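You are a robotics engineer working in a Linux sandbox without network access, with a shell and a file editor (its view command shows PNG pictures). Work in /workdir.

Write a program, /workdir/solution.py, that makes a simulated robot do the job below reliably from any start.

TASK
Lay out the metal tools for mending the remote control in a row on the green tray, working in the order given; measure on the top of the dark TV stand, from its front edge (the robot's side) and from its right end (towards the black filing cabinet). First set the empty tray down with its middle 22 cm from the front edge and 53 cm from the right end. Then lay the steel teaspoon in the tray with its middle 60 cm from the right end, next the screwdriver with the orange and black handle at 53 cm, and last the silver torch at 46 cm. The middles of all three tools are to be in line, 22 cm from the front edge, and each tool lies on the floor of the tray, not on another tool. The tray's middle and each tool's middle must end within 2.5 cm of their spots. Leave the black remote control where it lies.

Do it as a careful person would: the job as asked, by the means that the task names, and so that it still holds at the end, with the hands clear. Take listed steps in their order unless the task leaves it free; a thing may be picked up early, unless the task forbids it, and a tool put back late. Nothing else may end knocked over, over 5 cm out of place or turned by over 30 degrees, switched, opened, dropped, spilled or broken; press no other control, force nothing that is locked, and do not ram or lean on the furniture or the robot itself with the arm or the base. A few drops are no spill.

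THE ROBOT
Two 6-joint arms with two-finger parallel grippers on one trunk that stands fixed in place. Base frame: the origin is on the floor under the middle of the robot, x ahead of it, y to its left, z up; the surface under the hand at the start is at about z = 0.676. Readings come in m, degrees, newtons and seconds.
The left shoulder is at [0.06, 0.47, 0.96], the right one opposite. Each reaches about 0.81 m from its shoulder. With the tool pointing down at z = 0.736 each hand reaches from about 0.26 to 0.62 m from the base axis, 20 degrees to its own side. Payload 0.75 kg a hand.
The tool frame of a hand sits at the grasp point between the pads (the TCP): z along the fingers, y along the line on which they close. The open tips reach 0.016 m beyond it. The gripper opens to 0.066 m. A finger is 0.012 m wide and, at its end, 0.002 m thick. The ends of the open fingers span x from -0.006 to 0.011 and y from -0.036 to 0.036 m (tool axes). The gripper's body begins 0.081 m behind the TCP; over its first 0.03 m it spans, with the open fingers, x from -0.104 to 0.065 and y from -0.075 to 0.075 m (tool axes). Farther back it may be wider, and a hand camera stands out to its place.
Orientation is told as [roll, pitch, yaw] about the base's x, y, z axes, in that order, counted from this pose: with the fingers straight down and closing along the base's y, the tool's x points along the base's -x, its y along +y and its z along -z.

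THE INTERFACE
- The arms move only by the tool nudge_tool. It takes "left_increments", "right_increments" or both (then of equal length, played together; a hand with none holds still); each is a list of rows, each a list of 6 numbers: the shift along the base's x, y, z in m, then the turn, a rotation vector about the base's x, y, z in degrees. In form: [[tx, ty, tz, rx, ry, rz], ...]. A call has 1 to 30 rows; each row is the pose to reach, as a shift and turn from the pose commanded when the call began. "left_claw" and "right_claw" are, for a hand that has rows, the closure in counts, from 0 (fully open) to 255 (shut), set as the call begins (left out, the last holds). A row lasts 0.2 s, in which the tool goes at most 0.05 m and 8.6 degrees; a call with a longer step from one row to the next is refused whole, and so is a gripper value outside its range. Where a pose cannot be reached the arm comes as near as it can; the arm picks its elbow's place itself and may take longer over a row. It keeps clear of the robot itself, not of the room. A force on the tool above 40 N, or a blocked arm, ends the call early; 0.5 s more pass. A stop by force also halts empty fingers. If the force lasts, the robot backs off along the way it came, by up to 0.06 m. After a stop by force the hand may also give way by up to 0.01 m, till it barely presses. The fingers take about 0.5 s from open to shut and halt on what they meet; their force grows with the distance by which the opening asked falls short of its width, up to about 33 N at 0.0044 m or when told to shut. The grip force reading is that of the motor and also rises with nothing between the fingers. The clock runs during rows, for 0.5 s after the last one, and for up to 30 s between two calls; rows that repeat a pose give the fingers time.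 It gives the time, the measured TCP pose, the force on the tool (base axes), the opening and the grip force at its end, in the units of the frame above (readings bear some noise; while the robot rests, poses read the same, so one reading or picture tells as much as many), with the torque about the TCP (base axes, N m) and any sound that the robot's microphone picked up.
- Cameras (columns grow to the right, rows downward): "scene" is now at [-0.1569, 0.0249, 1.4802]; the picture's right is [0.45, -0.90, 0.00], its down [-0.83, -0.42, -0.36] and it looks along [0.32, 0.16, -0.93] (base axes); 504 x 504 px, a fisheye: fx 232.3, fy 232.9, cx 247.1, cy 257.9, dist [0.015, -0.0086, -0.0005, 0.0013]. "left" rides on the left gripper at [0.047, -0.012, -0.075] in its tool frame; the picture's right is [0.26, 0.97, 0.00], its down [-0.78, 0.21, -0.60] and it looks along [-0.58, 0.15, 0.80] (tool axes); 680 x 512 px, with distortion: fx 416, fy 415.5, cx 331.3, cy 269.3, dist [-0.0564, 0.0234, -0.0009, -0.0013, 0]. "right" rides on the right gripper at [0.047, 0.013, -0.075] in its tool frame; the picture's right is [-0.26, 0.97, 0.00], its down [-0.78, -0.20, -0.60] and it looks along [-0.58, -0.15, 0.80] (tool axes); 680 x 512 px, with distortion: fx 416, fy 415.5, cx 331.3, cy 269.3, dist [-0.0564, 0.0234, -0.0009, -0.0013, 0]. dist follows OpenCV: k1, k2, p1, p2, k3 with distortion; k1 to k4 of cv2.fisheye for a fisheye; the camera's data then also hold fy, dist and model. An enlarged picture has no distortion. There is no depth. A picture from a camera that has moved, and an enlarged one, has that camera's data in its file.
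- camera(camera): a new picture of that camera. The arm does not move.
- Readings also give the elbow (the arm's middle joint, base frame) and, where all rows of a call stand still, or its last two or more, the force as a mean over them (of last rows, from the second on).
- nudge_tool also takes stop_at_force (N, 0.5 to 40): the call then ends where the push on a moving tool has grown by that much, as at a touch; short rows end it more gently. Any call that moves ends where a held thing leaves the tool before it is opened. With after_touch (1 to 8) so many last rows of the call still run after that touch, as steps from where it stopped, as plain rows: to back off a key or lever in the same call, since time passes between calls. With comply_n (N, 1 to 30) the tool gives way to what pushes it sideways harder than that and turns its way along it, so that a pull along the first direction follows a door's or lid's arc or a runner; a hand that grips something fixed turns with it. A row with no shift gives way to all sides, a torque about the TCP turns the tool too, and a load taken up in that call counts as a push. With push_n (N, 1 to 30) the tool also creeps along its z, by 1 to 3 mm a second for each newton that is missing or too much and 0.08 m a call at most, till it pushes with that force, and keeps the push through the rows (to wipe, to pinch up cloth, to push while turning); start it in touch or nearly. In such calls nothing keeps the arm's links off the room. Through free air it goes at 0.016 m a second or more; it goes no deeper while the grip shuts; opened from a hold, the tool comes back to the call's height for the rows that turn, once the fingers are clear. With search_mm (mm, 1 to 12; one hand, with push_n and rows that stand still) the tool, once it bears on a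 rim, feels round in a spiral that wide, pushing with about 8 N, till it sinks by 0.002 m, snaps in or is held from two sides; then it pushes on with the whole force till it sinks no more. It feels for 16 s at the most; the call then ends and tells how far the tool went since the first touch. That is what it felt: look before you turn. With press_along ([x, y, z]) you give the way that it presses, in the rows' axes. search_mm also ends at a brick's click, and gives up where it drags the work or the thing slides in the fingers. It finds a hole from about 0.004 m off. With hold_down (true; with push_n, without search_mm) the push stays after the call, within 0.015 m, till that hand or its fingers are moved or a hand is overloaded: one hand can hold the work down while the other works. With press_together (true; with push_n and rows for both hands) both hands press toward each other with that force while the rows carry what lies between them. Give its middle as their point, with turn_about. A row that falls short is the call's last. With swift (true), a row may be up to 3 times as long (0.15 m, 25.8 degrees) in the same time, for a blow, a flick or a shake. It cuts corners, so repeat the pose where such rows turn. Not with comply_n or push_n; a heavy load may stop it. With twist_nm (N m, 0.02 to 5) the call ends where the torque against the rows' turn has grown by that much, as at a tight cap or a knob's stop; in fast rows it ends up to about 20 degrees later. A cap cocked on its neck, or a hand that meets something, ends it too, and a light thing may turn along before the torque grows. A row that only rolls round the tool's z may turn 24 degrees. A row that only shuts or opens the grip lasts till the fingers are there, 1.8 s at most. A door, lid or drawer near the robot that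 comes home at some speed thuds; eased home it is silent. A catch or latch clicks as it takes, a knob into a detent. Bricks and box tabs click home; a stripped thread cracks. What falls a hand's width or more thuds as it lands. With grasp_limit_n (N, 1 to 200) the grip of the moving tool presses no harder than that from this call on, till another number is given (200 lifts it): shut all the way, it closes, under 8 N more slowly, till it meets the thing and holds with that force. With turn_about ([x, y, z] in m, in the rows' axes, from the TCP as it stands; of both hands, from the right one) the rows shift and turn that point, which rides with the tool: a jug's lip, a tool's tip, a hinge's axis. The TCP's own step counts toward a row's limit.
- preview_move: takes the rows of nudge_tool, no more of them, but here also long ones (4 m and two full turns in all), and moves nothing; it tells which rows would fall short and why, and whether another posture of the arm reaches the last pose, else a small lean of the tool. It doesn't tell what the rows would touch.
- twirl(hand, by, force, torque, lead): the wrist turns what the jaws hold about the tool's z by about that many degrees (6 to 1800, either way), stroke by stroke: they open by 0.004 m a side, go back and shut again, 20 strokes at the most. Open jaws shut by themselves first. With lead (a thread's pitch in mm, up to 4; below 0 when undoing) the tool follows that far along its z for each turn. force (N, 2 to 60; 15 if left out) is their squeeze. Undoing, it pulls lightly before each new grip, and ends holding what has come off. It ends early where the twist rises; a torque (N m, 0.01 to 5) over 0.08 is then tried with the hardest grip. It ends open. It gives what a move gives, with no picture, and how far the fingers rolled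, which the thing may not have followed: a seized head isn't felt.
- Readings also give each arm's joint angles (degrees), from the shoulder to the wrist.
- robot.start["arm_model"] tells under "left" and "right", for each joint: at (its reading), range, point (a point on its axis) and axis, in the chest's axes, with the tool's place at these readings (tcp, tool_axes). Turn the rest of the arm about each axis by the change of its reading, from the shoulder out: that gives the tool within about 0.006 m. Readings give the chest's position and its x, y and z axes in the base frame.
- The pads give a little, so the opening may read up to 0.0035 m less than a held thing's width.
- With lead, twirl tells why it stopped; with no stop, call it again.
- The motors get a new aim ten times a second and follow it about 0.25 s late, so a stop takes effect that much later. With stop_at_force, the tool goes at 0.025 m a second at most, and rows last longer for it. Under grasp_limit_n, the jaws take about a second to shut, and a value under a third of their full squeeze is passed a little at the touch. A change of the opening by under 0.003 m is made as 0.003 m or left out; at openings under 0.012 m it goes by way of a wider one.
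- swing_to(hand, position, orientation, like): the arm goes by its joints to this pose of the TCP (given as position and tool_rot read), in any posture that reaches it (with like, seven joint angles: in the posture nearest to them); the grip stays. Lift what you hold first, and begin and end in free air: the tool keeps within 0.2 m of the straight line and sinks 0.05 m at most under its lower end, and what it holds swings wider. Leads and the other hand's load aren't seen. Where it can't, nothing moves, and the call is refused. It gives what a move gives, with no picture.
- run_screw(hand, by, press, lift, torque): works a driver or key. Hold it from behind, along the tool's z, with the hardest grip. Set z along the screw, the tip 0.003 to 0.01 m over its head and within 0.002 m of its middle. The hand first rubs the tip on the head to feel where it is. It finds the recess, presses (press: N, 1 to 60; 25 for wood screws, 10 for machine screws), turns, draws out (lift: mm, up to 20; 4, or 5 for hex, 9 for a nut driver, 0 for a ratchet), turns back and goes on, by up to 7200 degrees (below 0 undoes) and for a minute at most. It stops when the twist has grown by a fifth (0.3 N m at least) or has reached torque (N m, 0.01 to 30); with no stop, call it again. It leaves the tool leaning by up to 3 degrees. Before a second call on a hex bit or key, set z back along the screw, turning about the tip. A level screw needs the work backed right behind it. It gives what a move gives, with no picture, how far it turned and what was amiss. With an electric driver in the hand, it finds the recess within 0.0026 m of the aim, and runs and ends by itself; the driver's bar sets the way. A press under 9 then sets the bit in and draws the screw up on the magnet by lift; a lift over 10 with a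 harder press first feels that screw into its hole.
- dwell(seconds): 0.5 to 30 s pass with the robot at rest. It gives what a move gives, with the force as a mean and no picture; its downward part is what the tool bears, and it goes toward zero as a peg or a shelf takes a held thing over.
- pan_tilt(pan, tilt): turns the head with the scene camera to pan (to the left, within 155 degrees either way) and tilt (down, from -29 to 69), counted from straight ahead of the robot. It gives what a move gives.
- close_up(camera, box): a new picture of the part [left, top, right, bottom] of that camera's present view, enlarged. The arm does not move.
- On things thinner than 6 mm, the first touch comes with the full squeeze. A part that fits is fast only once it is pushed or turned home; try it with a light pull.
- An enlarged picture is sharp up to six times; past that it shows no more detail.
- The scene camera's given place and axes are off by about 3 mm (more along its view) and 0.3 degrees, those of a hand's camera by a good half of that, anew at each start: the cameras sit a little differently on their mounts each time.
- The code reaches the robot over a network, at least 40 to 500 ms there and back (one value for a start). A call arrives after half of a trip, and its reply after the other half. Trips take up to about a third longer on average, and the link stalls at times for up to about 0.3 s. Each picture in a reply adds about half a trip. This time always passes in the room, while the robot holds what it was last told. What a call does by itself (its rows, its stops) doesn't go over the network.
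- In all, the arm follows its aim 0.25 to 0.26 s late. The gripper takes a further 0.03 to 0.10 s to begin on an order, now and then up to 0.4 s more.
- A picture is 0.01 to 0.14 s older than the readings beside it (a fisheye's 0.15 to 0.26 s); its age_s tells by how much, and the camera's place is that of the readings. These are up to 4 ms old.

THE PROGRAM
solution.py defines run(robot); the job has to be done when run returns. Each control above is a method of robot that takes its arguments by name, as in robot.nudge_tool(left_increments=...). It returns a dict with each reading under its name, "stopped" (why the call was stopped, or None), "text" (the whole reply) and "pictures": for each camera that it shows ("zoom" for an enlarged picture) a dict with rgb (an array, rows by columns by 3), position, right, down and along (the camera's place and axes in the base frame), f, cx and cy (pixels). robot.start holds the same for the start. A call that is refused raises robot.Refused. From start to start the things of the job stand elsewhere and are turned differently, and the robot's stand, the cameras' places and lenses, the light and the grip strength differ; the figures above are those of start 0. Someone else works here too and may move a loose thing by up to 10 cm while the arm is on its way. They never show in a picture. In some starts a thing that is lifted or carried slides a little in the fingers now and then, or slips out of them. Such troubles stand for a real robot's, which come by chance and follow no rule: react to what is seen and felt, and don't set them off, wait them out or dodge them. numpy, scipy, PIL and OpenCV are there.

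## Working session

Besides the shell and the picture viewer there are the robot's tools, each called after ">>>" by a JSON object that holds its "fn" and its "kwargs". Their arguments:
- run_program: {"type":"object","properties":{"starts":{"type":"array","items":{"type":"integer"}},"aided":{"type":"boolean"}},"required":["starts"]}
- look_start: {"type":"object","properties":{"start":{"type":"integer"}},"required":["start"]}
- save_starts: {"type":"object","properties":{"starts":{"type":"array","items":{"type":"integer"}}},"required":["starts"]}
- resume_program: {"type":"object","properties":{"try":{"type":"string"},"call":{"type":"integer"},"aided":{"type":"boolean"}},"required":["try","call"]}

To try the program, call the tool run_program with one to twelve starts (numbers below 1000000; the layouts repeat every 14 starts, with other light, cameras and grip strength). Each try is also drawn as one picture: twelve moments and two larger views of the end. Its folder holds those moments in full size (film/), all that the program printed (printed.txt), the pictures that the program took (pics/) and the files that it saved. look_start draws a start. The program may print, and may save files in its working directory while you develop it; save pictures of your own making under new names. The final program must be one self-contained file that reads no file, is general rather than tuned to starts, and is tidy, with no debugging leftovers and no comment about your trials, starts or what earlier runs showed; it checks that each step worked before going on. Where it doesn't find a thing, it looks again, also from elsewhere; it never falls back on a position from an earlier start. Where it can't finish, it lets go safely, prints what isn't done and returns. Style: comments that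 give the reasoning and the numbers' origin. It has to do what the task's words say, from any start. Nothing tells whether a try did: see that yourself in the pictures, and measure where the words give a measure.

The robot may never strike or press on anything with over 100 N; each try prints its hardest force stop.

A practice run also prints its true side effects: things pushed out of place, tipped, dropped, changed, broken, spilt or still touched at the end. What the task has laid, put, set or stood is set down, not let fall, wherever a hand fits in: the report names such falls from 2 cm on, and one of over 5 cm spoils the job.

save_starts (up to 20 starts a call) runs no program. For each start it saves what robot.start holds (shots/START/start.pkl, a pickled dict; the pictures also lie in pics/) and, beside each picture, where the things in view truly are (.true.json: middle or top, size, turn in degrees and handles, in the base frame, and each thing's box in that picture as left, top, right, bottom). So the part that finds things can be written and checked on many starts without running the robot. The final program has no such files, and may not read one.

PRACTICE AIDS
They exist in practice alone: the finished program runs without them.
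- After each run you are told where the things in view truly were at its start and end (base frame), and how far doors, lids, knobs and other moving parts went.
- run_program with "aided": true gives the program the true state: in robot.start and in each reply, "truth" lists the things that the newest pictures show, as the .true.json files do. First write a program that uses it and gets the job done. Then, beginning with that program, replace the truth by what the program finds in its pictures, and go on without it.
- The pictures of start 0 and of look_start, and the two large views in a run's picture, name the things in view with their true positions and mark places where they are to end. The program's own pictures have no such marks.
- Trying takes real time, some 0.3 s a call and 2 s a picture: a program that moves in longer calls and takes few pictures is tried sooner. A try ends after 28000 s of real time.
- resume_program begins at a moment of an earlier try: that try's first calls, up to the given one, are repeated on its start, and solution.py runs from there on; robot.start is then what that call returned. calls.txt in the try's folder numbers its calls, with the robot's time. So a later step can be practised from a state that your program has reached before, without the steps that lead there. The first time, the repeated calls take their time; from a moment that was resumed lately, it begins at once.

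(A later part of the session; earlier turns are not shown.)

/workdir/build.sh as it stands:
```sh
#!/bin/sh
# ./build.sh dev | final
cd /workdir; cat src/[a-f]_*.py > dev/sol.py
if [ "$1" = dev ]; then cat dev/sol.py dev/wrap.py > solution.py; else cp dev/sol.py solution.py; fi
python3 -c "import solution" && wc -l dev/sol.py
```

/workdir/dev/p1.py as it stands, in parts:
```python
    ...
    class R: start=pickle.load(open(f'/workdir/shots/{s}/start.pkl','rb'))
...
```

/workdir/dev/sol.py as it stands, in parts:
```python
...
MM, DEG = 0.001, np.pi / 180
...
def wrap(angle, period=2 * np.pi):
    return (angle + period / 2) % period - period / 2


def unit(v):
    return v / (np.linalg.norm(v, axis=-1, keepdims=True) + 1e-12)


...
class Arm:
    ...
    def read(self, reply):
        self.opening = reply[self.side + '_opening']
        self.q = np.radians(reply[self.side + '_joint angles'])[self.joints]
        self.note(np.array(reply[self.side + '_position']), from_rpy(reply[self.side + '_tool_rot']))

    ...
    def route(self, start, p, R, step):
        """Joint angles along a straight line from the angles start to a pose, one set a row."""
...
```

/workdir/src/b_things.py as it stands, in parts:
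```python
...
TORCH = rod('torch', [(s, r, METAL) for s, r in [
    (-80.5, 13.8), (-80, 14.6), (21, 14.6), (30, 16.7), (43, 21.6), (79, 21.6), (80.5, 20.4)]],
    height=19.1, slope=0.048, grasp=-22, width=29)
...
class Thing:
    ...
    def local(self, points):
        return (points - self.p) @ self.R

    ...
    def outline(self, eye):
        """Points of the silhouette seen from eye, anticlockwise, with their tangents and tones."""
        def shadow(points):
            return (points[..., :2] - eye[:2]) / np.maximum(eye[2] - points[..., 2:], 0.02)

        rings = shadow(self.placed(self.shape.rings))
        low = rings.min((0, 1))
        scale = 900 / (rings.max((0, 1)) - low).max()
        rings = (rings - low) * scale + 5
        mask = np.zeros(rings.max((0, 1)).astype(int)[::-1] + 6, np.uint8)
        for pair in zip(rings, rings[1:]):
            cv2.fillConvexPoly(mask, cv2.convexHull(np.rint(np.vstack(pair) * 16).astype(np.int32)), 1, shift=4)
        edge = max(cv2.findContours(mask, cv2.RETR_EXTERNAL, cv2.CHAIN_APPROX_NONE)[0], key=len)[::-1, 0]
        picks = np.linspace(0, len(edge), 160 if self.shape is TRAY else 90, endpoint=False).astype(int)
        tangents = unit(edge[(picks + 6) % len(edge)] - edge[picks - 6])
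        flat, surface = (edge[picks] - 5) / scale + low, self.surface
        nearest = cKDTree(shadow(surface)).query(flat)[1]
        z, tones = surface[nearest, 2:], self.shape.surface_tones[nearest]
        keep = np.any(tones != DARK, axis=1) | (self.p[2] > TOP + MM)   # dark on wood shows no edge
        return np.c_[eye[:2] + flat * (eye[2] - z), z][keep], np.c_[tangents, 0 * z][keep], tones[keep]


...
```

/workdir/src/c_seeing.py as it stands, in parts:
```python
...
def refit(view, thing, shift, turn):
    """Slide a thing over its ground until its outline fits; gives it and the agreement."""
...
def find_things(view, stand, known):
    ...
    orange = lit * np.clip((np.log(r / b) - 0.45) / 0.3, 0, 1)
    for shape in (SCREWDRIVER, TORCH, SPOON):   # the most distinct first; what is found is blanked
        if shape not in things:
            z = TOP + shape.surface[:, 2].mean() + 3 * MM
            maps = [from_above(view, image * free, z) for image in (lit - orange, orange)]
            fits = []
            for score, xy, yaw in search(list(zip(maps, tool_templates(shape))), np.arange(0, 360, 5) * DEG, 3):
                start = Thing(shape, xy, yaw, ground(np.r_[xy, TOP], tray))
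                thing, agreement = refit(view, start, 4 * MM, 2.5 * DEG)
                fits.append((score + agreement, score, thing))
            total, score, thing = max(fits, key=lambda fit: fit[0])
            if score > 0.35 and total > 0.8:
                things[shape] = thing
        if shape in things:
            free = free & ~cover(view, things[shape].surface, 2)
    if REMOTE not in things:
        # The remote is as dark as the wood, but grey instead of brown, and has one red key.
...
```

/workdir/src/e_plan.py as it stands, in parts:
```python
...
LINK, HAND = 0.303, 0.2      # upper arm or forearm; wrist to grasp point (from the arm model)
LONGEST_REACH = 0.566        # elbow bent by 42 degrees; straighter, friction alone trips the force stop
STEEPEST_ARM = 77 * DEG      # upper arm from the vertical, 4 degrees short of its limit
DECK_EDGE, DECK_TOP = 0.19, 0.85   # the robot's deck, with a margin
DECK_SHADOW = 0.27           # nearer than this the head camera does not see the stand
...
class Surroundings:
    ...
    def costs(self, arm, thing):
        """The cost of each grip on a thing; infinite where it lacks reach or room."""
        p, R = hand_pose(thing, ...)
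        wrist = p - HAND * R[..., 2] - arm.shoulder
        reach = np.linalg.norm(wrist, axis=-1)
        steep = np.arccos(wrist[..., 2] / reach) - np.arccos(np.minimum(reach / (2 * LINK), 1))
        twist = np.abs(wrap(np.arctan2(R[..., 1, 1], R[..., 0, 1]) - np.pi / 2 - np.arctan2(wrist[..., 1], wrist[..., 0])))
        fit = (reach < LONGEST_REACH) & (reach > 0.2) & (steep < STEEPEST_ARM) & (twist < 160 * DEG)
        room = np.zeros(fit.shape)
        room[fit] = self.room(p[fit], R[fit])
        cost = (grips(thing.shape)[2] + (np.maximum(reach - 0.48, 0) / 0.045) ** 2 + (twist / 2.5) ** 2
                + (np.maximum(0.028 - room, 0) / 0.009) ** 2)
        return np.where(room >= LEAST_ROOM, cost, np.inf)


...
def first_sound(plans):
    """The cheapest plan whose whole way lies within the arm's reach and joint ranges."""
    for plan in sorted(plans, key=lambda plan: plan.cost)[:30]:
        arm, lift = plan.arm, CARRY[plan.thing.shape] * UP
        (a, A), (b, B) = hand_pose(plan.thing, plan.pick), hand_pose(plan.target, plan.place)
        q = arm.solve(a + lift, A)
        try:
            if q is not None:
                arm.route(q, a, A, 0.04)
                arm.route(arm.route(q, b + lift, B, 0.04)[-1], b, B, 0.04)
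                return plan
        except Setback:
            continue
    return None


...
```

View /workdir/runs/011_start1/film.png

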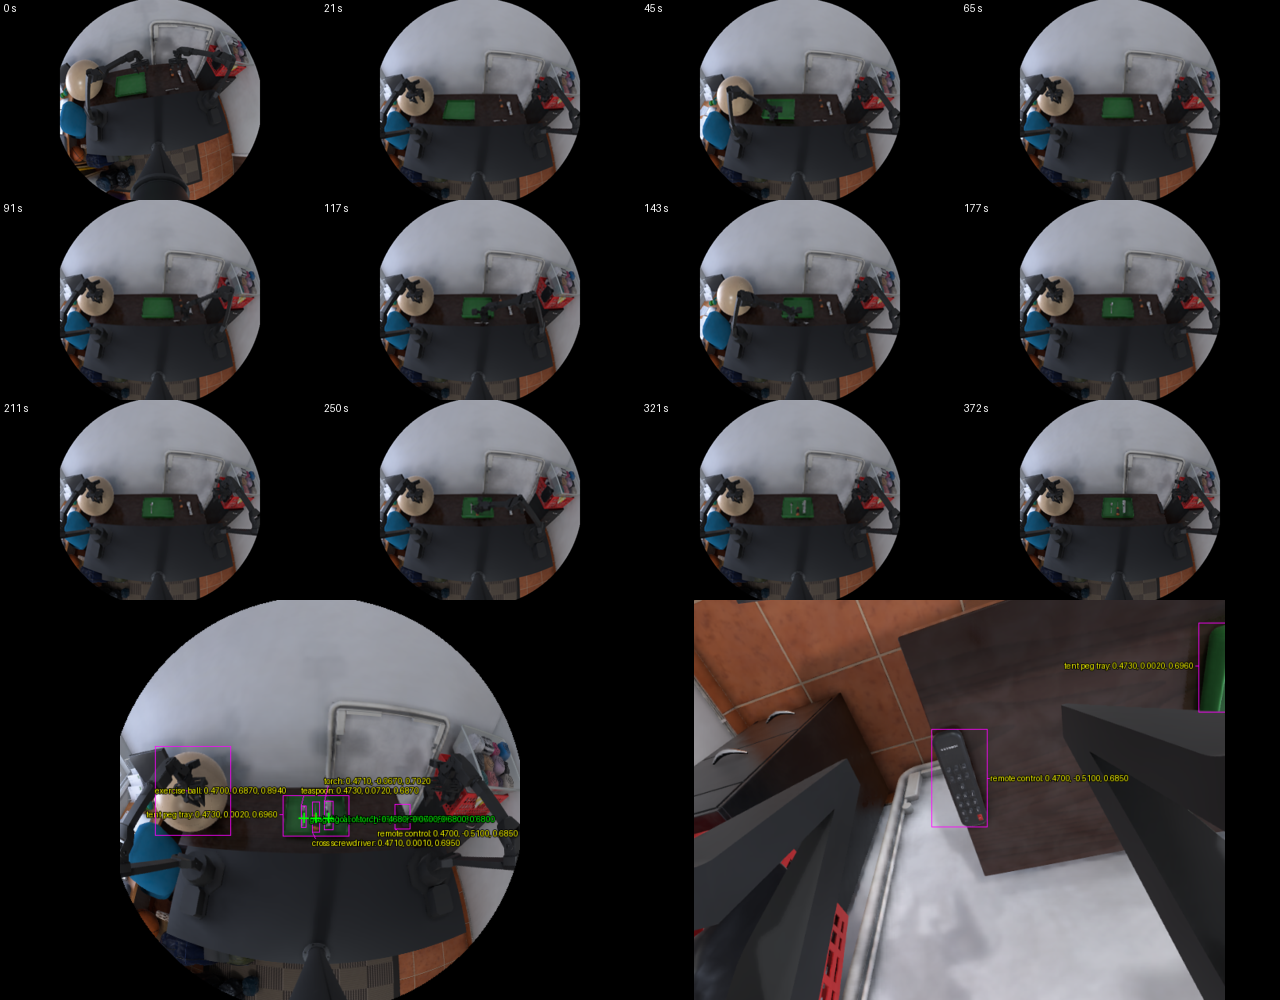

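```bash
cd /workdir; cat runs/011_start4/dev.txt | cut -c1-200 | grep -v '^[a-z]' | sed -n '1,30p;95,140p'
```

```text
[  1     3]   move l [260 440 374] miss [ 2.3 -0.2 -8.9] F [12.2, -2.9, 6.2] op 66.0
[  3     6]   move r [ 260 -440  374] miss [  5.2  -0.1 -10. ] F [10.3, 2.6, 5.0] op 66.0
[ 10     9] SURVEY 1 5.5s goal [468   4] tray [457 283] -0 e[0 3] | scre [ 603 -192] -1 e[-5  1] | torc [ 495 -324] 0 e[-3  1] | teas [ 341 -152] -90 e[-4  2] | remo [ 508 -433] -5 e[-7  7]
[ 10     9] PLAN 359 4.5 right screwdriver head 0 pitch -20 rolls 0 0 to [ 386. -365.    0.] 0
[ 10     9] >> right hand: screwdriver to [ 0.4 -0.4]
[ 11    19]   grip 66.0 -> 66.0 0.1
[ 12    22]   move r [ 400 -250  220] miss [ 0.6  2.8 -1.4] F [-12.7, -9.0, 0.8] op 66.0
[ 13    22]   cal 2 dp [0.4 2.9 5.4] {'st': 0.86, 'scre': 0.85, 'torc': 0.78}
[ 14    26]   move r [ 400 -200  220] miss [-0.  -1.9  1.9] F [-13.1, -11.5, -1.3] op 66.0
[ 15    26]   cal 3 dp [-1.   1.7 -2.6] {'st': 0.78, 'tray': 0.9, 'scre': 0.89, 'torc': 0.73, 'teas': 0.93}
[ 16    30]   move r [ 503 -191  154] miss [-0.2 -1.5 -1.6] F [-13.6, -10.5, 3.1] op 66.0
[ 17    30]   cal 4 dp [ 0.5 -1.3 -0.8] {'st': 0.79, 'scre': 0.83, 'torc': 0.8}
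[ 18    32]   move r [ 530 -191   84] miss [ 0.1 -1.  -2.1] F [-15.8, -10.5, 4.5] op 66.0
[ 19    32]   cal 5 dp [-0.2  0.  -0.4] {'st': 0.8, 'scre': 0.8}
[ 20    34]   grip 61.0 -> 61.1 0.2
[ 21    35]   move r [ 538 -192   64] miss [-0.3 -1.   0.7] F [-15.4, -9.3, 5.6] op 61.1
[ 22    37]   move r [ 546 -192   42] miss [-0.1  1.8 -0.8] F [-14.7, -8.9, 7.3] op 61.1
[ 23    39]   move r [ 552 -192   24] miss [-0.4 -0.6 -0.4] F [-13.5, -7.0, 6.6] op 61.1
[ 24    40]   grip 0.0 -> 32.4 33.1
[ 25    42]   move r [ 554 -191   89] miss [3.4 1.7 5.5] F [9.7, 6.4, -9.8] op 32.4
[ 26    46]   move r [ 332 -365   89] miss [-2.5 -2.7 -2.5] F [10.4, 6.9, -8.3] op 32.4
[ 28    46]   held 6 x [-0.   0.   0.5] [ 0.1 -0.2  0.5] share 0.67 n 65 slide [ 0.2 -0.4] -0.4 truth (array([ 0.4, -0.4,  0.8]), 0.0, 1)
[ 29    47]   move r [ 332 -365   89] miss [2.7 0.5 3. ] F [0.7, 0.6, 0.4] op 32.4
[ 30    48]   move r [ 332 -365   89] miss [ 0.2  0.8 -0.4] F [8.1, 5.9, -8.6] op 32.4
[ 31    50]   move r [ 332 -365   42] miss [ 1.5 -1.5  2.1] F [-6.8, -4.3, 9.4] op 32.4
[ 32    52]   move r [ 331 -363   89] miss [-0.2 -1.2 -0.4] F [10.6, 3.2, -8.3] op 32.4
[ 33    56]   move r [ 552 -192   89] miss [-0.5  4.  -2.6] F [-17.2, -11.7, 2.9] op 32.4
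[ 34    56]   held 7 x [0.2 0.2 0.5] [0.1 0.4 0.4] share 0.34 n 65 slide [0. 0.] -0.0 truth (array([ 0.6, -0.2,  0.8]), -1.0, 1)
[ 35    57]   move r [ 552 -192   89] miss [-0.5  0.5 -0.3] F [-14.4, -8.9, 4.0] op 32.4
[ 36    59]   move r [ 552 -192   42] miss [-0.4  0.5 -1.7] F [-15.3, -10.1, 6.6] op 32.4
[103   176]   move r [ 506 -188  160] miss [ 0.8  1.1 -0.4] F [15.7, 10.4, -6.6] op 49.3
[104   179]   move r [ 260 -440  374] miss [-1.8 -0.3 -6. ] F [1.6, 1.4, -9.8] op 49.3
[105   180] >> the way of the right hand leaves its reach
[108   180] SURVEY 18 5.5s goal [468   4] tray [457 283] 180 e[0 3] | scre [ 610 -187] -2 e[-5  1] | torc [ 495 -324] 0 e[-3  1] | teas [ 341 -152] -90 e[-4  2] | remo [ 508 -433] -5 e[-7  7]
[108   180] PLAN 355 4.9 right screwdriver head 0 pitch -20 rolls 0 0 to [ 386. -365.    0.] 0
[108   180] >> right hand: screwdriver to [ 0.4 -0.4]
[109   190]   grip 66.0 -> 66.0 0.1
[110   193]   move r [ 510 -183  154] miss [-2.4  1.9 -0.9] F [-13.7, -10.4, 4.2] op 66.0
[111   193]   cal 19 dp [ 0.1 -0.2 -0.4] {'st': 0.84, 'scre': 0.8, 'torc': 0.85}
[112   195]   move r [ 536 -185   84] miss [-0.8 -2.6  1.6] F [-14.6, -10.0, 5.5] op 66.0
[113   195]   cal 20 dp [0.  0.1 0.3] {'st': 0.82, 'scre': 0.77}
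[114   197]   grip 61.0 -> 61.1 0.0
[115   198]   move r [ 544 -185   64] miss [-0.4 -1.1 -2.1] F [-15.3, -10.2, 6.5] op 61.1
[116   200]   move r [ 544 -185   64] miss [2.7 2.7 3.7] F [3.6, 2.4, 4.2] op 61.1
[117   200]   move r [ 544 -185   64] miss [ 0.9 -0.6  1.2] F [-15.9, -10.6, 4.1] op 61.1
[118   202]   move r [ 552 -186   42] miss [ 0.4 -1.3 -2.3] F [-16.0, -8.8, 7.6] op 61.1
[119   204]   move r [ 558 -186   24] miss [-1.4 -1.1 -1.5] F [-10.0, -3.7, 5.8] op 61.1
[120   206]   grip 0.0 -> 32.7 33.1
[121   208]   move r [ 560 -185   89] miss [1.1 1.4 3.3] F [17.2, 10.2, -10.0] op 32.5
[122   212]   move r [ 332 -365   89] miss [-0.1 -2.5 -4.4] F [10.6, 7.1, -8.4] op 32.3
[124   212]   held 21 x [0.3 0.2 1.2] [ 0.1 -0.   0.6] share 0.65 n 64 slide [ 0.2 -0.4] -0.6 truth (array([ 0.4, -0.4,  0.8]), 0.0, 2)
[125   213]   move r [ 332 -365   89] miss [2.1 0.8 4.2] F [-9.6, -1.4, 7.2] op 32.3
[126   214]   move r [ 332 -365   89] miss [-2.2 -0.2 -1.8] F [0.1, -1.4, -4.2] op 32.3
[127   216]   move r [ 332 -365   42] miss [-0.2  0.2  3.1] F [-6.5, -4.7, 9.1] op 32.3
[128   218]   move r [ 332 -365   89] miss [3.4 5.1 2.2] F [10.7, 3.4, -10.3] op 32.3
[129   222]   move r [ 558 -186   89] miss [-0.3  0.2 -2.8] F [-18.5, -12.4, 3.8] op 32.3
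[130   222]   held 22 x [0.1 0.2 1.3] [0.1 1.  0.5] share 0.36 n 64 slide [0. 0.] -0.0 truth (array([ 0.6, -0.2,  0.8]), -3.0, 2)
[131   223]   move r [ 558 -186   89] miss [-1.4 -2.5 -1.5] F [-2.0, -1.8, 2.5] op 32.3
[132   224]   move r [ 558 -186   89] miss [ 0.9 -0.5  0.7] F [3.6, 2.0, 2.0] op 32.3
[133   226]   move r [ 558 -186   42] miss [1.1 0.7 1. ] F [-15.7, -9.0, 6.0] op 32.3
[134   228]   move r [ 558 -186   21] miss [-1.5  0.2 -3.9] F [-12.9, -8.2, 8.1] op 32.3
[135   230]   grip 49.0 -> 49.3 0.0
[136   232]   move r [ 540 -186   75] miss [-0.7  1.8  0.5] F [16.4, 10.6, -9.6] op 49.3
[137   234]   move r [ 509 -186  160] miss [-1.2  2.3  1.7] F [16.7, 11.0, -6.5] op 49.3
[138   237]   move r [ 260 -440  374] miss [2.9 0.6 0.7] F [1.3, 2.1, -9.3] op 49.3
[139   238] >> the way of the right hand leaves its reach
[142   238] SURVEY 23 5.9s goal [468   4] tray [457 283] 180 e[0 3] | scre [ 610 -187] -4 e[-5  1] | torc [ 495 -324] 0 e[-3  1] | teas [ 341 -152] -90 e[-4  2] | remo [ 508 -433] -5 e[-7  7]
[142   238] PLAN 355 5.0 right screwdriver head 0 pitch -20 rolls 0 0 to [ 386. -365.    0.] 0
[142   238] >> right hand: screwdriver to [ 0.4 -0.4]
[143   248]   grip 66.0 -> 66.0 0.0
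[144   252]   move r [ 510 -181  154] miss [ 3.2  1.  -2.1] F [-14.1, -10.6, 3.2] op 66.0
[145   252]   cal 24 dp [ 0.1 -0.3 -0.4] {'st': 0.83, 'scre': 0.79, 'torc': 0.83}
[146   254]   move r [ 536 -183   84] miss [-0.3  0.8  1. ] F [-15.6, -10.5, 6.4] op 66.0
[147   254]   cal 25 dp [-0.1  0.2  0.4] {'st': 0.81, 'scre': 0.78}
[148   256]   grip 61.0 -> 61.1 0.1
[149   257]   move r [ 544 -184   64] miss [-0.3 -1.3 -1.5] F [-15.2, -9.3, 6.6] op 61.1
```

```bash
cd /workdir; python3 - <<'E'
import cv2,numpy as np
a=cv2.imread('runs/011_start1/v028_survey.jpg'); print(a.shape)
b=cv2.imread('runs/011_start1/v029_right.jpg'); c=cv2.imread('runs/011_start1/v027_held.jpg'); d=cv2.imread('runs/011_start1/v023_held.jpg')
h,w=a.shape[:2]
a=a[h//2-170:h//2+170,w//2-220:w//2+230]; a=cv2.resize(a,(680,512))
cv2.imwrite('dev/m.png',np.vstack([np.hstack([a,b]),np.hstack([c,d])]))
E
```

```text
(531, 1130, 3)
```

View /workdir/dev/m.png

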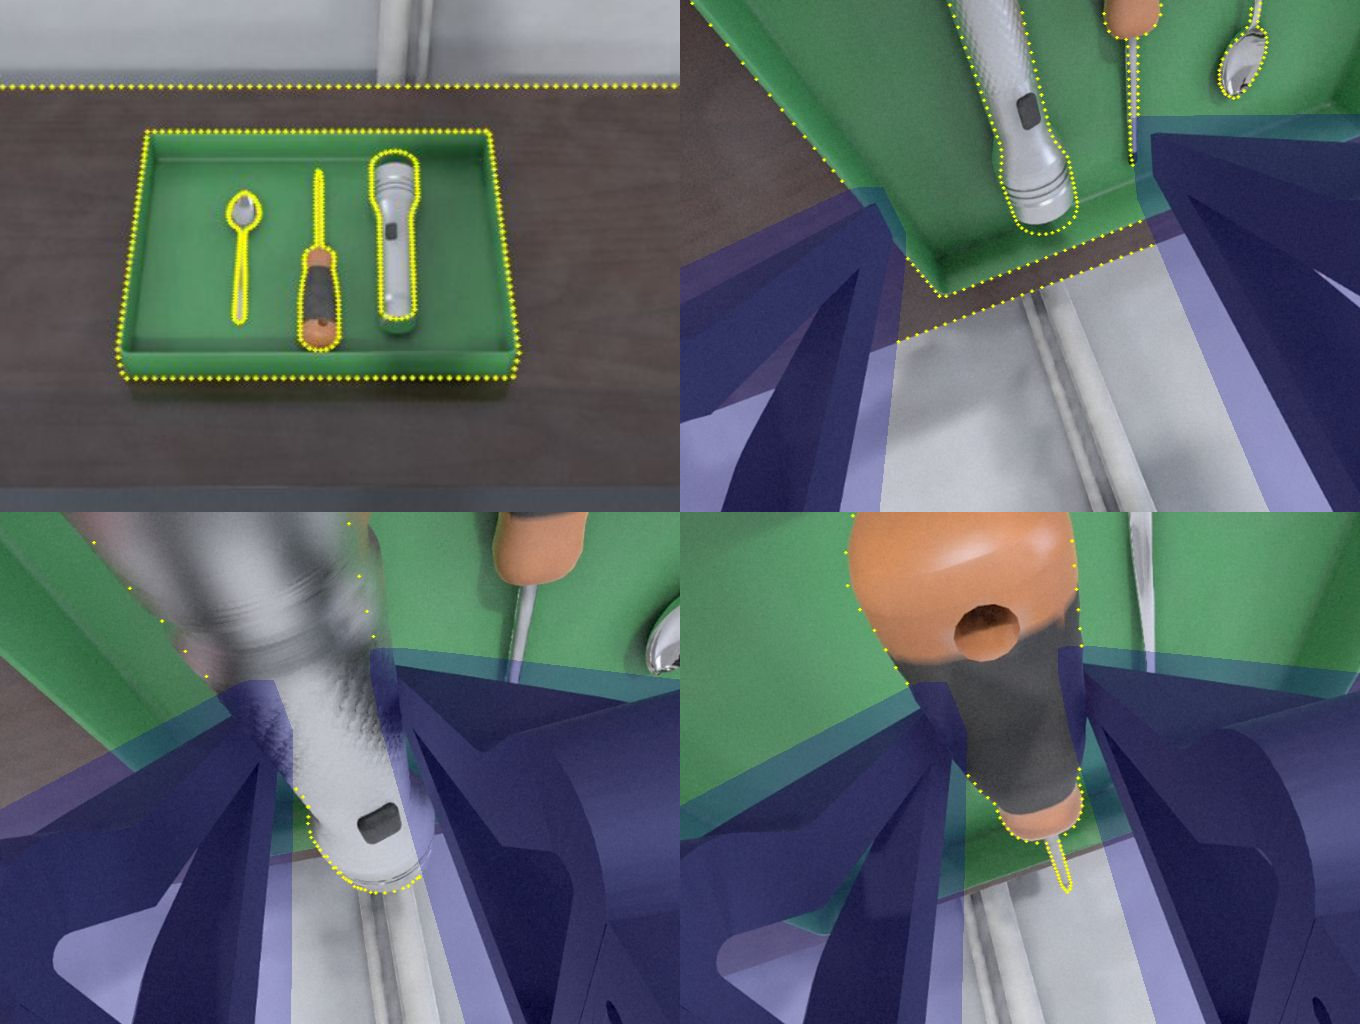

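```bash
cd /workdir; cat > dev/lg.py <<'E'
import pickle,cv2,numpy as np
def load(run):
    start,calls=pickle.load(open(f'/workdir/runs/{run}/calls.pkl','rb'))
    for n,k,q in calls:
        for c,p in q['pictures'].items(): p['rgb']=cv2.imdecode(p['rgb'],1)
    return start,calls
E
python3 - <<'E'
import sys; sys.path.insert(0,'dev')
from lg import *
for run in ('011_start1','011_start4'):
    s,c=load(run)
    for i,(n,k,q) in enumerate(c):
        if q.get('stopped'):
            for j in (i-1,i,i+1):
                q=c[j][2]; print(j,q['t'],q['right_position'],q['right_opening'],q['right_grip_force'],q['right_force'],[l for l in q['text'].split('\n') if not l.startswith(('left','right','t:','chest','head'))])
s,c=load('011_start4')
print(s['arm_model']['right']['range'])
for j in (28,29,30): print(c[j][2]['right_joint angles'])
E
cat runs/011_start4/dev.txt | cut -c1-200 | grep -v '^[a-z]' | grep -E 'SURVEY|PLAN|held|>>|STOP' | tail -42; ls runs/011_start4 | grep -v jpg
```

```text
102 201.2 [0.528, -0.2735, 0.7005] 0.0329 25.5 [-8.2, -4.0, 7.4] []
103 203.7 [0.5283, -0.2758, 0.7682] 0.0 17.8 [6.8, 2.3, 0.1] ['stopped in row 7 (right hand): the held thing left the tool; the commanded pose is now the measured one']
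104 205.9 [0.5275, -0.2761, 0.768] 0.0486 0.0 [-6.0, -2.9, -0.1] []
152 263.3 [0.5615, -0.1921, 0.6975] 0.0325 32.8 [-13.0, -8.5, 5.9] []
153 265.6 [0.5636, -0.1919, 0.7614] 0.0 26.2 [6.2, 4.6, 0.4] ['stopped in row 7 (right hand): the held thing left the tool; the commanded pose is now the measured one']
154 267.4 [0.5625, -0.192, 0.7613] 0.0488 0.1 [-5.2, -2.2, 0.3] []
[[-175.0, 175.0], [-104.0, 70.0], [0.0, 0.0], [2.0, 178.0], [-175.0, 175.0], [-105.0, 126.0], [-175.0, 175.0]]
[25.2, 15.2, 0.0, 146.6, -80.6, 8.6, 108.1]
[24.9, 14.5, 0.0, 146.7, -80.8, 8.6, 108.0]
[24.9, 27.1, 0.0, 145.2, -140.8, 12.7, 168.3]
[105   180] >> the way of the right hand leaves its reach
[108   180] SURVEY 18 5.5s goal [468   4] tray [457 283] 180 e[0 3] | scre [ 610 -187] -2 e[-5  1] | torc [ 495 -324] 0 e[-3  1] | teas [ 341 -152] -90 e[-4  2] | remo [ 508 -433] -5 e[-7  7]
[108   180] PLAN 355 4.9 right screwdriver head 0 pitch -20 rolls 0 0 to [ 386. -365.    0.] 0
[108   180] >> right hand: screwdriver to [ 0.4 -0.4]
[124   212]   held 21 x [0.3 0.2 1.2] [ 0.1 -0.   0.6] share 0.65 n 64 slide [ 0.2 -0.4] -0.6 truth (array([ 0.4, -0.4,  0.8]), 0.0, 2)
[130   222]   held 22 x [0.1 0.2 1.3] [0.1 1.  0.5] share 0.36 n 64 slide [0. 0.] -0.0 truth (array([ 0.6, -0.2,  0.8]), -3.0, 2)
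[139   238] >> the way of the right hand leaves its reach
[142   238] SURVEY 23 5.9s goal [468   4] tray [457 283] 180 e[0 3] | scre [ 610 -187] -4 e[-5  1] | torc [ 495 -324] 0 e[-3  1] | teas [ 341 -152] -90 e[-4  2] | remo [ 508 -433] -5 e[-7  7]
[142   238] PLAN 355 5.0 right screwdriver head 0 pitch -20 rolls 0 0 to [ 386. -365.    0.] 0
[142   238] >> right hand: screwdriver to [ 0.4 -0.4]
[154   266] STOP stopped in row 7 (right hand): the held thing left the tool; the commanded pose is now the measured one | t: 265.6
[158   273] >> the right arm stopped: stopped in row 7 (right hand): the held thing left the tool; the commanded pose is now the measured one
[161   273] SURVEY 26 6.0s goal [468   5] tray [457 283] -0 e[0 3] | scre [ 610 -185] -2 e[-5  1] | torc [ 495 -324] 0 e[-3  1] | teas [ 341 -152] -90 e[-4  2] | remo [ 508 -433] -5 e[-7  7]
[161   273] PLAN 355 5.0 right screwdriver head 0 pitch -20 rolls 0 0 to [ 386. -365.    0.] 0
[161   273] >> right hand: screwdriver to [ 0.4 -0.4]
[175   303]   held 29 x [1.  0.1 1.3] [0.1 0.5 0.4] share 0.71 n 65 slide [-0.5 -0.3] -0.4 truth (array([ 0.4, -0.4,  0.8]), 0.0, 1)
[186   317] SURVEY 30 6.1s goal [468   5] tray [457 283] -0 e[0 3] | scre [ 375 -366] -1 e[-6  2] | torc [ 495 -324] 0 e[-3  1] | teas [ 341 -152] -90 e[-4  2] | remo [ 508 -433] -5 e[-7  7]
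[186   317] PLAN 1372 2.1 right teaspoon head 1 pitch -10 rolls 0 0 to [288. -34.   0.] -90
[186   317] >> right hand: teaspoon to [ 0.3 -0. ]
[200   348]   held 33 x [0.1 0.2 0.3] [-0.  -0.3  0.2] share 0.64 n 20 slide [-0.2 -0.1] -0.2 truth (array([ 0.3, -0. ,  0.7]), -90.0, 3)
[211   365] SURVEY 34 6.1s goal [468   4] tray [457 283] -0 e[0 3] | scre [ 375 -366] -1 e[-6  2] | torc [ 496 -325] 0 e[-2  0] | teas [286 -30] -91 e[-3  2] | remo [ 508 -433] -5 e[-7  7]
[211   365] PLAN 8 1.0 left tray head 1 pitch -20 rolls 0 0 to [468.   4.   0.] 0
[211   365] >> left hand: tray to [0.5 0. ]
[228   398]   held 39 x [-0.2  0.2 -0.1] [-0.3  0.1  0.1] share nan n 5 slide [ 0. -0.] -0.0 truth (array([0.5, 0. , 0.7]), 0.0, 2)
[239   415] SURVEY 40 6.2s goal [468   4] tray [466   3] 180 e[-1  2] | scre [ 375 -366] -1 e[-6  2] | torc [ 495 -324] 0 e[-3  1] | teas [286 -30] -90 e[-3  2] | remo [ 508 -433] -5 e[-7  7]
[239   415] PLAN 11 1.7 left teaspoon head 0 pitch -20 rolls 0 0 to [467.  74.   4.] 0
[239   415] >> left hand: teaspoon to [0.5 0.1]
[253   446]   held 43 x [-0.1  0.3 -0.2] [-0.   0.1  0.1] share 0.99 n 17 slide [-0.   0.3] -0.1 truth (array([0.5, 0.1, 0.8]), 1.0, 7)
[264   462] SURVEY 44 6.1s goal [468   4] tray [466   3] 180 e[-1  2] | scre [ 375 -366] -1 e[-6  2] | torc [ 495 -324] 0 e[-3  1] | teas [471  75] 1 e[-3  2] | remo [ 508 -433] -5 e[-7  7]
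[264   462] PLAN 4 3.3 right screwdriver head 0 pitch -20 rolls 0 2 to [467.   4.   4.] 0
[264   462] >> right hand: screwdriver to [0.5 0. ]
[278   490]   held 47 x [-0.7  0.3  2.1] [-0.1  0.4 -0.4] share 0.65 n 64 slide [1.3 1.1] 0.5 truth (array([0.5, 0. , 0.8]), 0.0, 11)
[291   508] SURVEY 48 6.2s goal [468   5] tray [467   4] 180 e[-2  2] | scre [467   8] -2 e[-4  1] | torc [ 505 -325] -0 e[7 0] | teas [473  76] 1 e[-2  2] | remo [ 508 -433] -5 e[-7  7]
[291   508] PLAN 14 1.6 right torch head 0 pitch -20 rolls 0 0 to [467. -65.   4.] 0
[291   508] >> right hand: torch to [ 0.5 -0.1]
[305   535]   held 51 x [-0.6  0.2 -0.7] [0.  0.  0.2] share 0.59 n 45 slide [0.3 0.1] -0.2 truth (array([ 0.5, -0.1,  0.8]), -1.0, 1)
[316   550] SURVEY 52 6.0s goal [468   4] tray [467   4] 180 e[-2  2] | scre [467   8] -2 e[-4  1] | torc [479 -64] -1 e[11  0] | teas [473  76] 1 e[-2  2] | remo [ 508 -433] -5 e[-7  7]
[316   550] PLAN 8 2.9 right torch head 0 pitch -20 rolls 0 0 to [467. -66.   4.] 0
[316   550] >> right hand: torch to [ 0.5 -0.1]
[330   576]   held 55 x [ 1.6 -0.4 -1.5] [0.1 0.8 0.3] share 0.59 n 44 slide [-2.  -0.5] -0.3 truth (array([ 0.5, -0.1,  0.8]), 0.0, 0)
[341   592] SURVEY 56 6.2s goal [468   4] tray [467   4] 180 e[-2  2] | scre [467   8] -2 e[-4  1] | torc [472 -62] -0 e[10  1] | teas [473  76] 1 e[-2  2] | remo [ 508 -433] -5 e[-7  7]
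[341   592] >> Done: tray 1 mm off, teaspoon 4 mm off, screwdriver 3 mm off, torch 6 mm off.
calls.pkl
calls.txt
dev.txt
film
film.png
pics
printed.txt
solution.py
```

```bash
cd /workdir; python3 - <<'E'
import json,glob
for s in range(14):
    T={}
    for f in glob.glob(f'shots/{s}/**/*.true.json',recursive=True):
        d=json.load(open(f)); d=d if isinstance(d,list) else d.get('things',d)
        for t in d: T[t['name']]=t
    print(s,' | '.join(f"{k[:6]} {round(T[k]['centre'][0]*1000)},{round(T[k]['centre'][1]*1000)},{T[k]['yaw']:.0f}" for k in ('tent peg tray','teaspoon','cross screwdriver','torch','remote control') if k in T), T.get('tv stand top',{}).get('top'))
E
```

```text
0 tent p 494,187,0 | teaspo 315,-16,-90 | cross  593,-123,0 | torch 476,-205,0 | remote 520,-301,-90 [0.523, 0.079, 0.676]
1 tent p 438,200,0 | teaspo 310,-227,-90 | cross  582,-271,0 | torch 449,-358,0 | remote 470,-510,-90 [0.473, -0.021, 0.676]
2 tent p 410,280,0 | teaspo 296,-74,-90 | cross  551,-157,0 | torch 368,-248,0 | remote 420,-348,-90 [0.423, 0.029, 0.676]
3 tent p 560,136,0 | teaspo 336,-270,-90 | cross  524,-310,0 | torch 531,-376,0 | remote 482,-440,-90 [0.523, -0.021, 0.676]
4 tent p 457,280,0 | teaspo 345,-154,-90 | cross  608,-193,0 | torch 498,-325,0 | remote 515,-440,-90 [0.473, -0.021, 0.676]
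5 tent p 386,122,0 | teaspo 274,-218,-90 | cross  424,-229,0 | torch 392,-370,0 | remote 420,-495,-90 [0.423, -0.021, 0.676]
6 tent p 486,299,0 | teaspo 398,-197,-90 | cross  666,-148,0 | torch 576,-242,0 | remote 520,-365,-90 [0.523, 0.029, 0.676]
7 tent p 386,149,0 | teaspo 297,-138,-90 | cross  498,-150,0 | torch 469,-253,0 | remote 420,-334,-90 [0.423, 0.029, 0.676]
8 tent p 504,263,0 | teaspo 313,-190,-90 | cross  570,-233,0 | torch 578,-300,0 | remote 551,-440,-90 [0.523, -0.021, 0.676]
9 tent p 434,173,0 | teaspo 361,-281,-90 | cross  540,-195,0 | torch 586,-346,0 | remote 470,-462,-90 [0.473, 0.029, 0.676]
10 tent p 486,169,0 | teaspo 360,-238,-90 | cross  595,-104,0 | torch 504,-276,0 | remote 556,-340,-90 [0.523, 0.079, 0.676]
11 tent p 392,264,0 | teaspo 295,-104,-90 | cross  538,-201,0 | torch 443,-323,0 | remote 420,-388,-90 [0.423, -0.021, 0.676]
12 tent p 546,215,0 | teaspo 331,-195,-90 | cross  575,-253,0 | torch 568,-304,0 | remote 520,-395,-90 [0.523, -0.021, 0.676]
13 tent p 489,204,0 | teaspo 347,-132,-90 | cross  637,-216,0 | torch 591,-304,0 | remote 482,-440,-90 [0.523, -0.021, 0.676]
```

```bash
cd /workdir; python3 - <<'E'
import re
def sub(f,a,b):
    s=open(f).read(); assert s.count(a)==1,(f,a,s.count(a)); open(f,'w').write(s.replace(a,b))
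B='src/b_things.py'
sub(B,"(-80.5, 13.8), (-80, 14.6), (21, 14.6)","(-80.5, 14.6), (21, 14.6)")
sub(B,"""        edge = max(cv2.findContours""","""        if self.shape is TORCH and self.local(eye)[0] < TORCH.rings[0, 0, 0]:
            # Its flat tail mirrors the ground, so what shows is the upper rim of the tail.
            cv2.fillConvexPoly(mask, np.rint(rings[0]).astype(np.int32), 0)
            mask = cv2.morphologyEx(mask, cv2.MORPH_OPEN, np.ones((3, 3), np.uint8))
        edge = max(cv2.findContours""")
sub('src/c_seeing.py',"refit(view, start, 4 * MM, 2.5 * DEG)","refit(view, start, 6 * MM, 2.5 * DEG)")
P='src/e_plan.py'
sub(P,"""        steep = np.arccos(wrist[..., 2] / reach) - np.arccos(np.minimum(reach / (2 * LINK), 1))
        twist = np.abs(wrap(np.arctan2(R[..., 1, 1], R[..., 0, 1]) - np.pi / 2 - np.arctan2(wrist[..., 1], wrist[..., 0])))
        fit = (reach < LONGEST_REACH) & (reach > 0.2) & (steep < STEEPEST_ARM) & (twist < 160 * DEG)
""","""        slope, half_bend = np.arccos(wrist[..., 2] / reach), np.arccos(np.minimum(reach / (2 * LINK), 1))
        outward = (R[..., :2, 2] * unit(wrist[..., :2])).sum(-1)
        wrist_bend = np.pi - np.arctan2(outward, -R[..., 2, 2]) - slope - half_bend
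        twist = np.abs(wrap(np.arctan2(R[..., 1, 1], R[..., 0, 1]) - np.pi / 2 - np.arctan2(wrist[..., 1], wrist[..., 0])))
        fit = ((reach < LONGEST_REACH) & (slope - half_bend < STEEPEST_ARM) & (wrist_bend > LEAST_WRIST_BEND)
               & (twist < 160 * DEG))
""")
sub(P,"""                + (np.maximum(0.028 - room, 0) / 0.009) ** 2)""","""                + (np.maximum(30 * DEG - wrist_bend, 0) / (12 * DEG)) ** 2 + (np.maximum(0.028 - room, 0) / 0.009) ** 2)""")
sub(P,"""DECK_EDGE, DECK_TOP""" + " = 0.19","""LEAST_WRIST_BEND = 14 * DEG  # a straight wrist lines up two joints, which then swing wildly
DECK_EDGE, DECK_TOP = 0.19""")
sub(P,"""                arm.route(q, a, A, 0.04)
                arm.route(arm.route(q, b + lift, B, 0.04)[-1], b, B, 0.04)
                return plan
""","""                way = arm.route(q, a, A, 0.04) + arm.route(q, b + lift, B, 0.04)
                way += arm.route(way[-1], b, B, 0.04)
                if np.all((way > arm.limits[:, 0] + 3 * DEG) & (way < arm.limits[:, 1] - 3 * DEG)):
                    return plan
""")
E
./build.sh final; cat dev/p1.py; cat dev/s1.py
```

```text
1169 dev/sol.py
# plan the whole job offline from the true layouts
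import sys,pickle,time,json; sys.path[:0]=['/workdir/dev']
from sol import *
from show import NAMES
def layout(s):
    T={t['name']:t for t in json.load(open(f'/workdir/shots/{s}/pics/000_scene.true.json'))['things']}
    class R: start=pickle.load(open(f'/workdir/shots/{s}/start.pkl','rb'))
    j=Job(R); top=T['tv stand top']['top']; j.stand=Stand([top[0]+.225,top[1]-.509],0)
    j.things={sh:Thing(sh,T[NAMES[sh.name]]['centre'],np.radians(T[NAMES[sh.name]]['yaw']+90*(sh is REMOTE))) for sh in (TRAY,SCREWDRIVER,TORCH,SPOON,REMOTE)}
    return j
def simulate(j,verbose=True):
    out=[]
    for k in range(14):
        u=j.unmet()
        if not u: return True,out
        t0=time.time()
        try: r=j.plan_tray() if u[0] is TRAY else j.plan_tool(u[0])
        except Setback as e: out.append(str(e)); return False,out
        if r is None: out.append('NO PLAN '+u[0].name); return False,out
        out.append(f"{r.arm.side[0]}:{r.thing.shape.name[:4]} c{r.cost:.1f} h{r.pick[0]//7} p{r.pick[0]%7*10-30} r{r.pick[1]}{r.place[1]} ->{r.target.p[0]:.2f},{r.target.p[1]:.2f},{r.target.yaw/DEG:.0f}"+(f" {time.time()-t0:.0f}s" if time.time()-t0>1 else ''))
        j.things[r.thing.shape]=r.target
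    return False,out
if __name__=='__main__':
    for s in range(14):
        ok,out=simulate(layout(s)); print(s,ok,' | '.join(out))
import sys,pickle,time,json; sys.path[:0]=['/workdir','/workdir/dev']
from solution import *
from mont import mont
from show import *
sets=[]
for s in (1,6,7,12):
    st,log=pickle.load(open(f'runs/005_start{s}/log.pkl','rb')); sets.append((s,[l[3]['pictures']['zoom'] for l in log if l[0]=='pic' and l[1]=='scene']))
sets.append((3,[p[0] for p in pickle.load(open('runs/008_start3/log.pkl','rb'))]))
ims=[]
for s,pics in sets:
    t0=time.time(); print([ (round(p['f']),round(p['cx']),round(p['cy'])) for p in pics])
    v=stitched([View(p) for p in pics]); stand=find_stand(v); t1=time.time(); things=find_things(v,stand,{})
    T={t['name']:t for t in json.load(open(f'shots/{s}/pics/000_scene.true.json'))['things']}
    g=np.array(T['tv stand top']['top'])+[-.005,.021,0]
    print(s,'goal err',np.round((stand.spot(.22,.53)-g)[:2]/MM,1),round(stand.yaw/DEG,2),'t',round(t1-t0,1),round(time.time()-t1,1))
    for sh,t in things.items(): print('   ',sh.name,np.round((t.p-T[NAMES[sh.name]]['centre'])[:2]/MM,1),round(t.yaw/DEG,1))
    ims.append(draw(v,[stand,*things.values()]))
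mont(ims,2,'tmp/a.png',.8)
```

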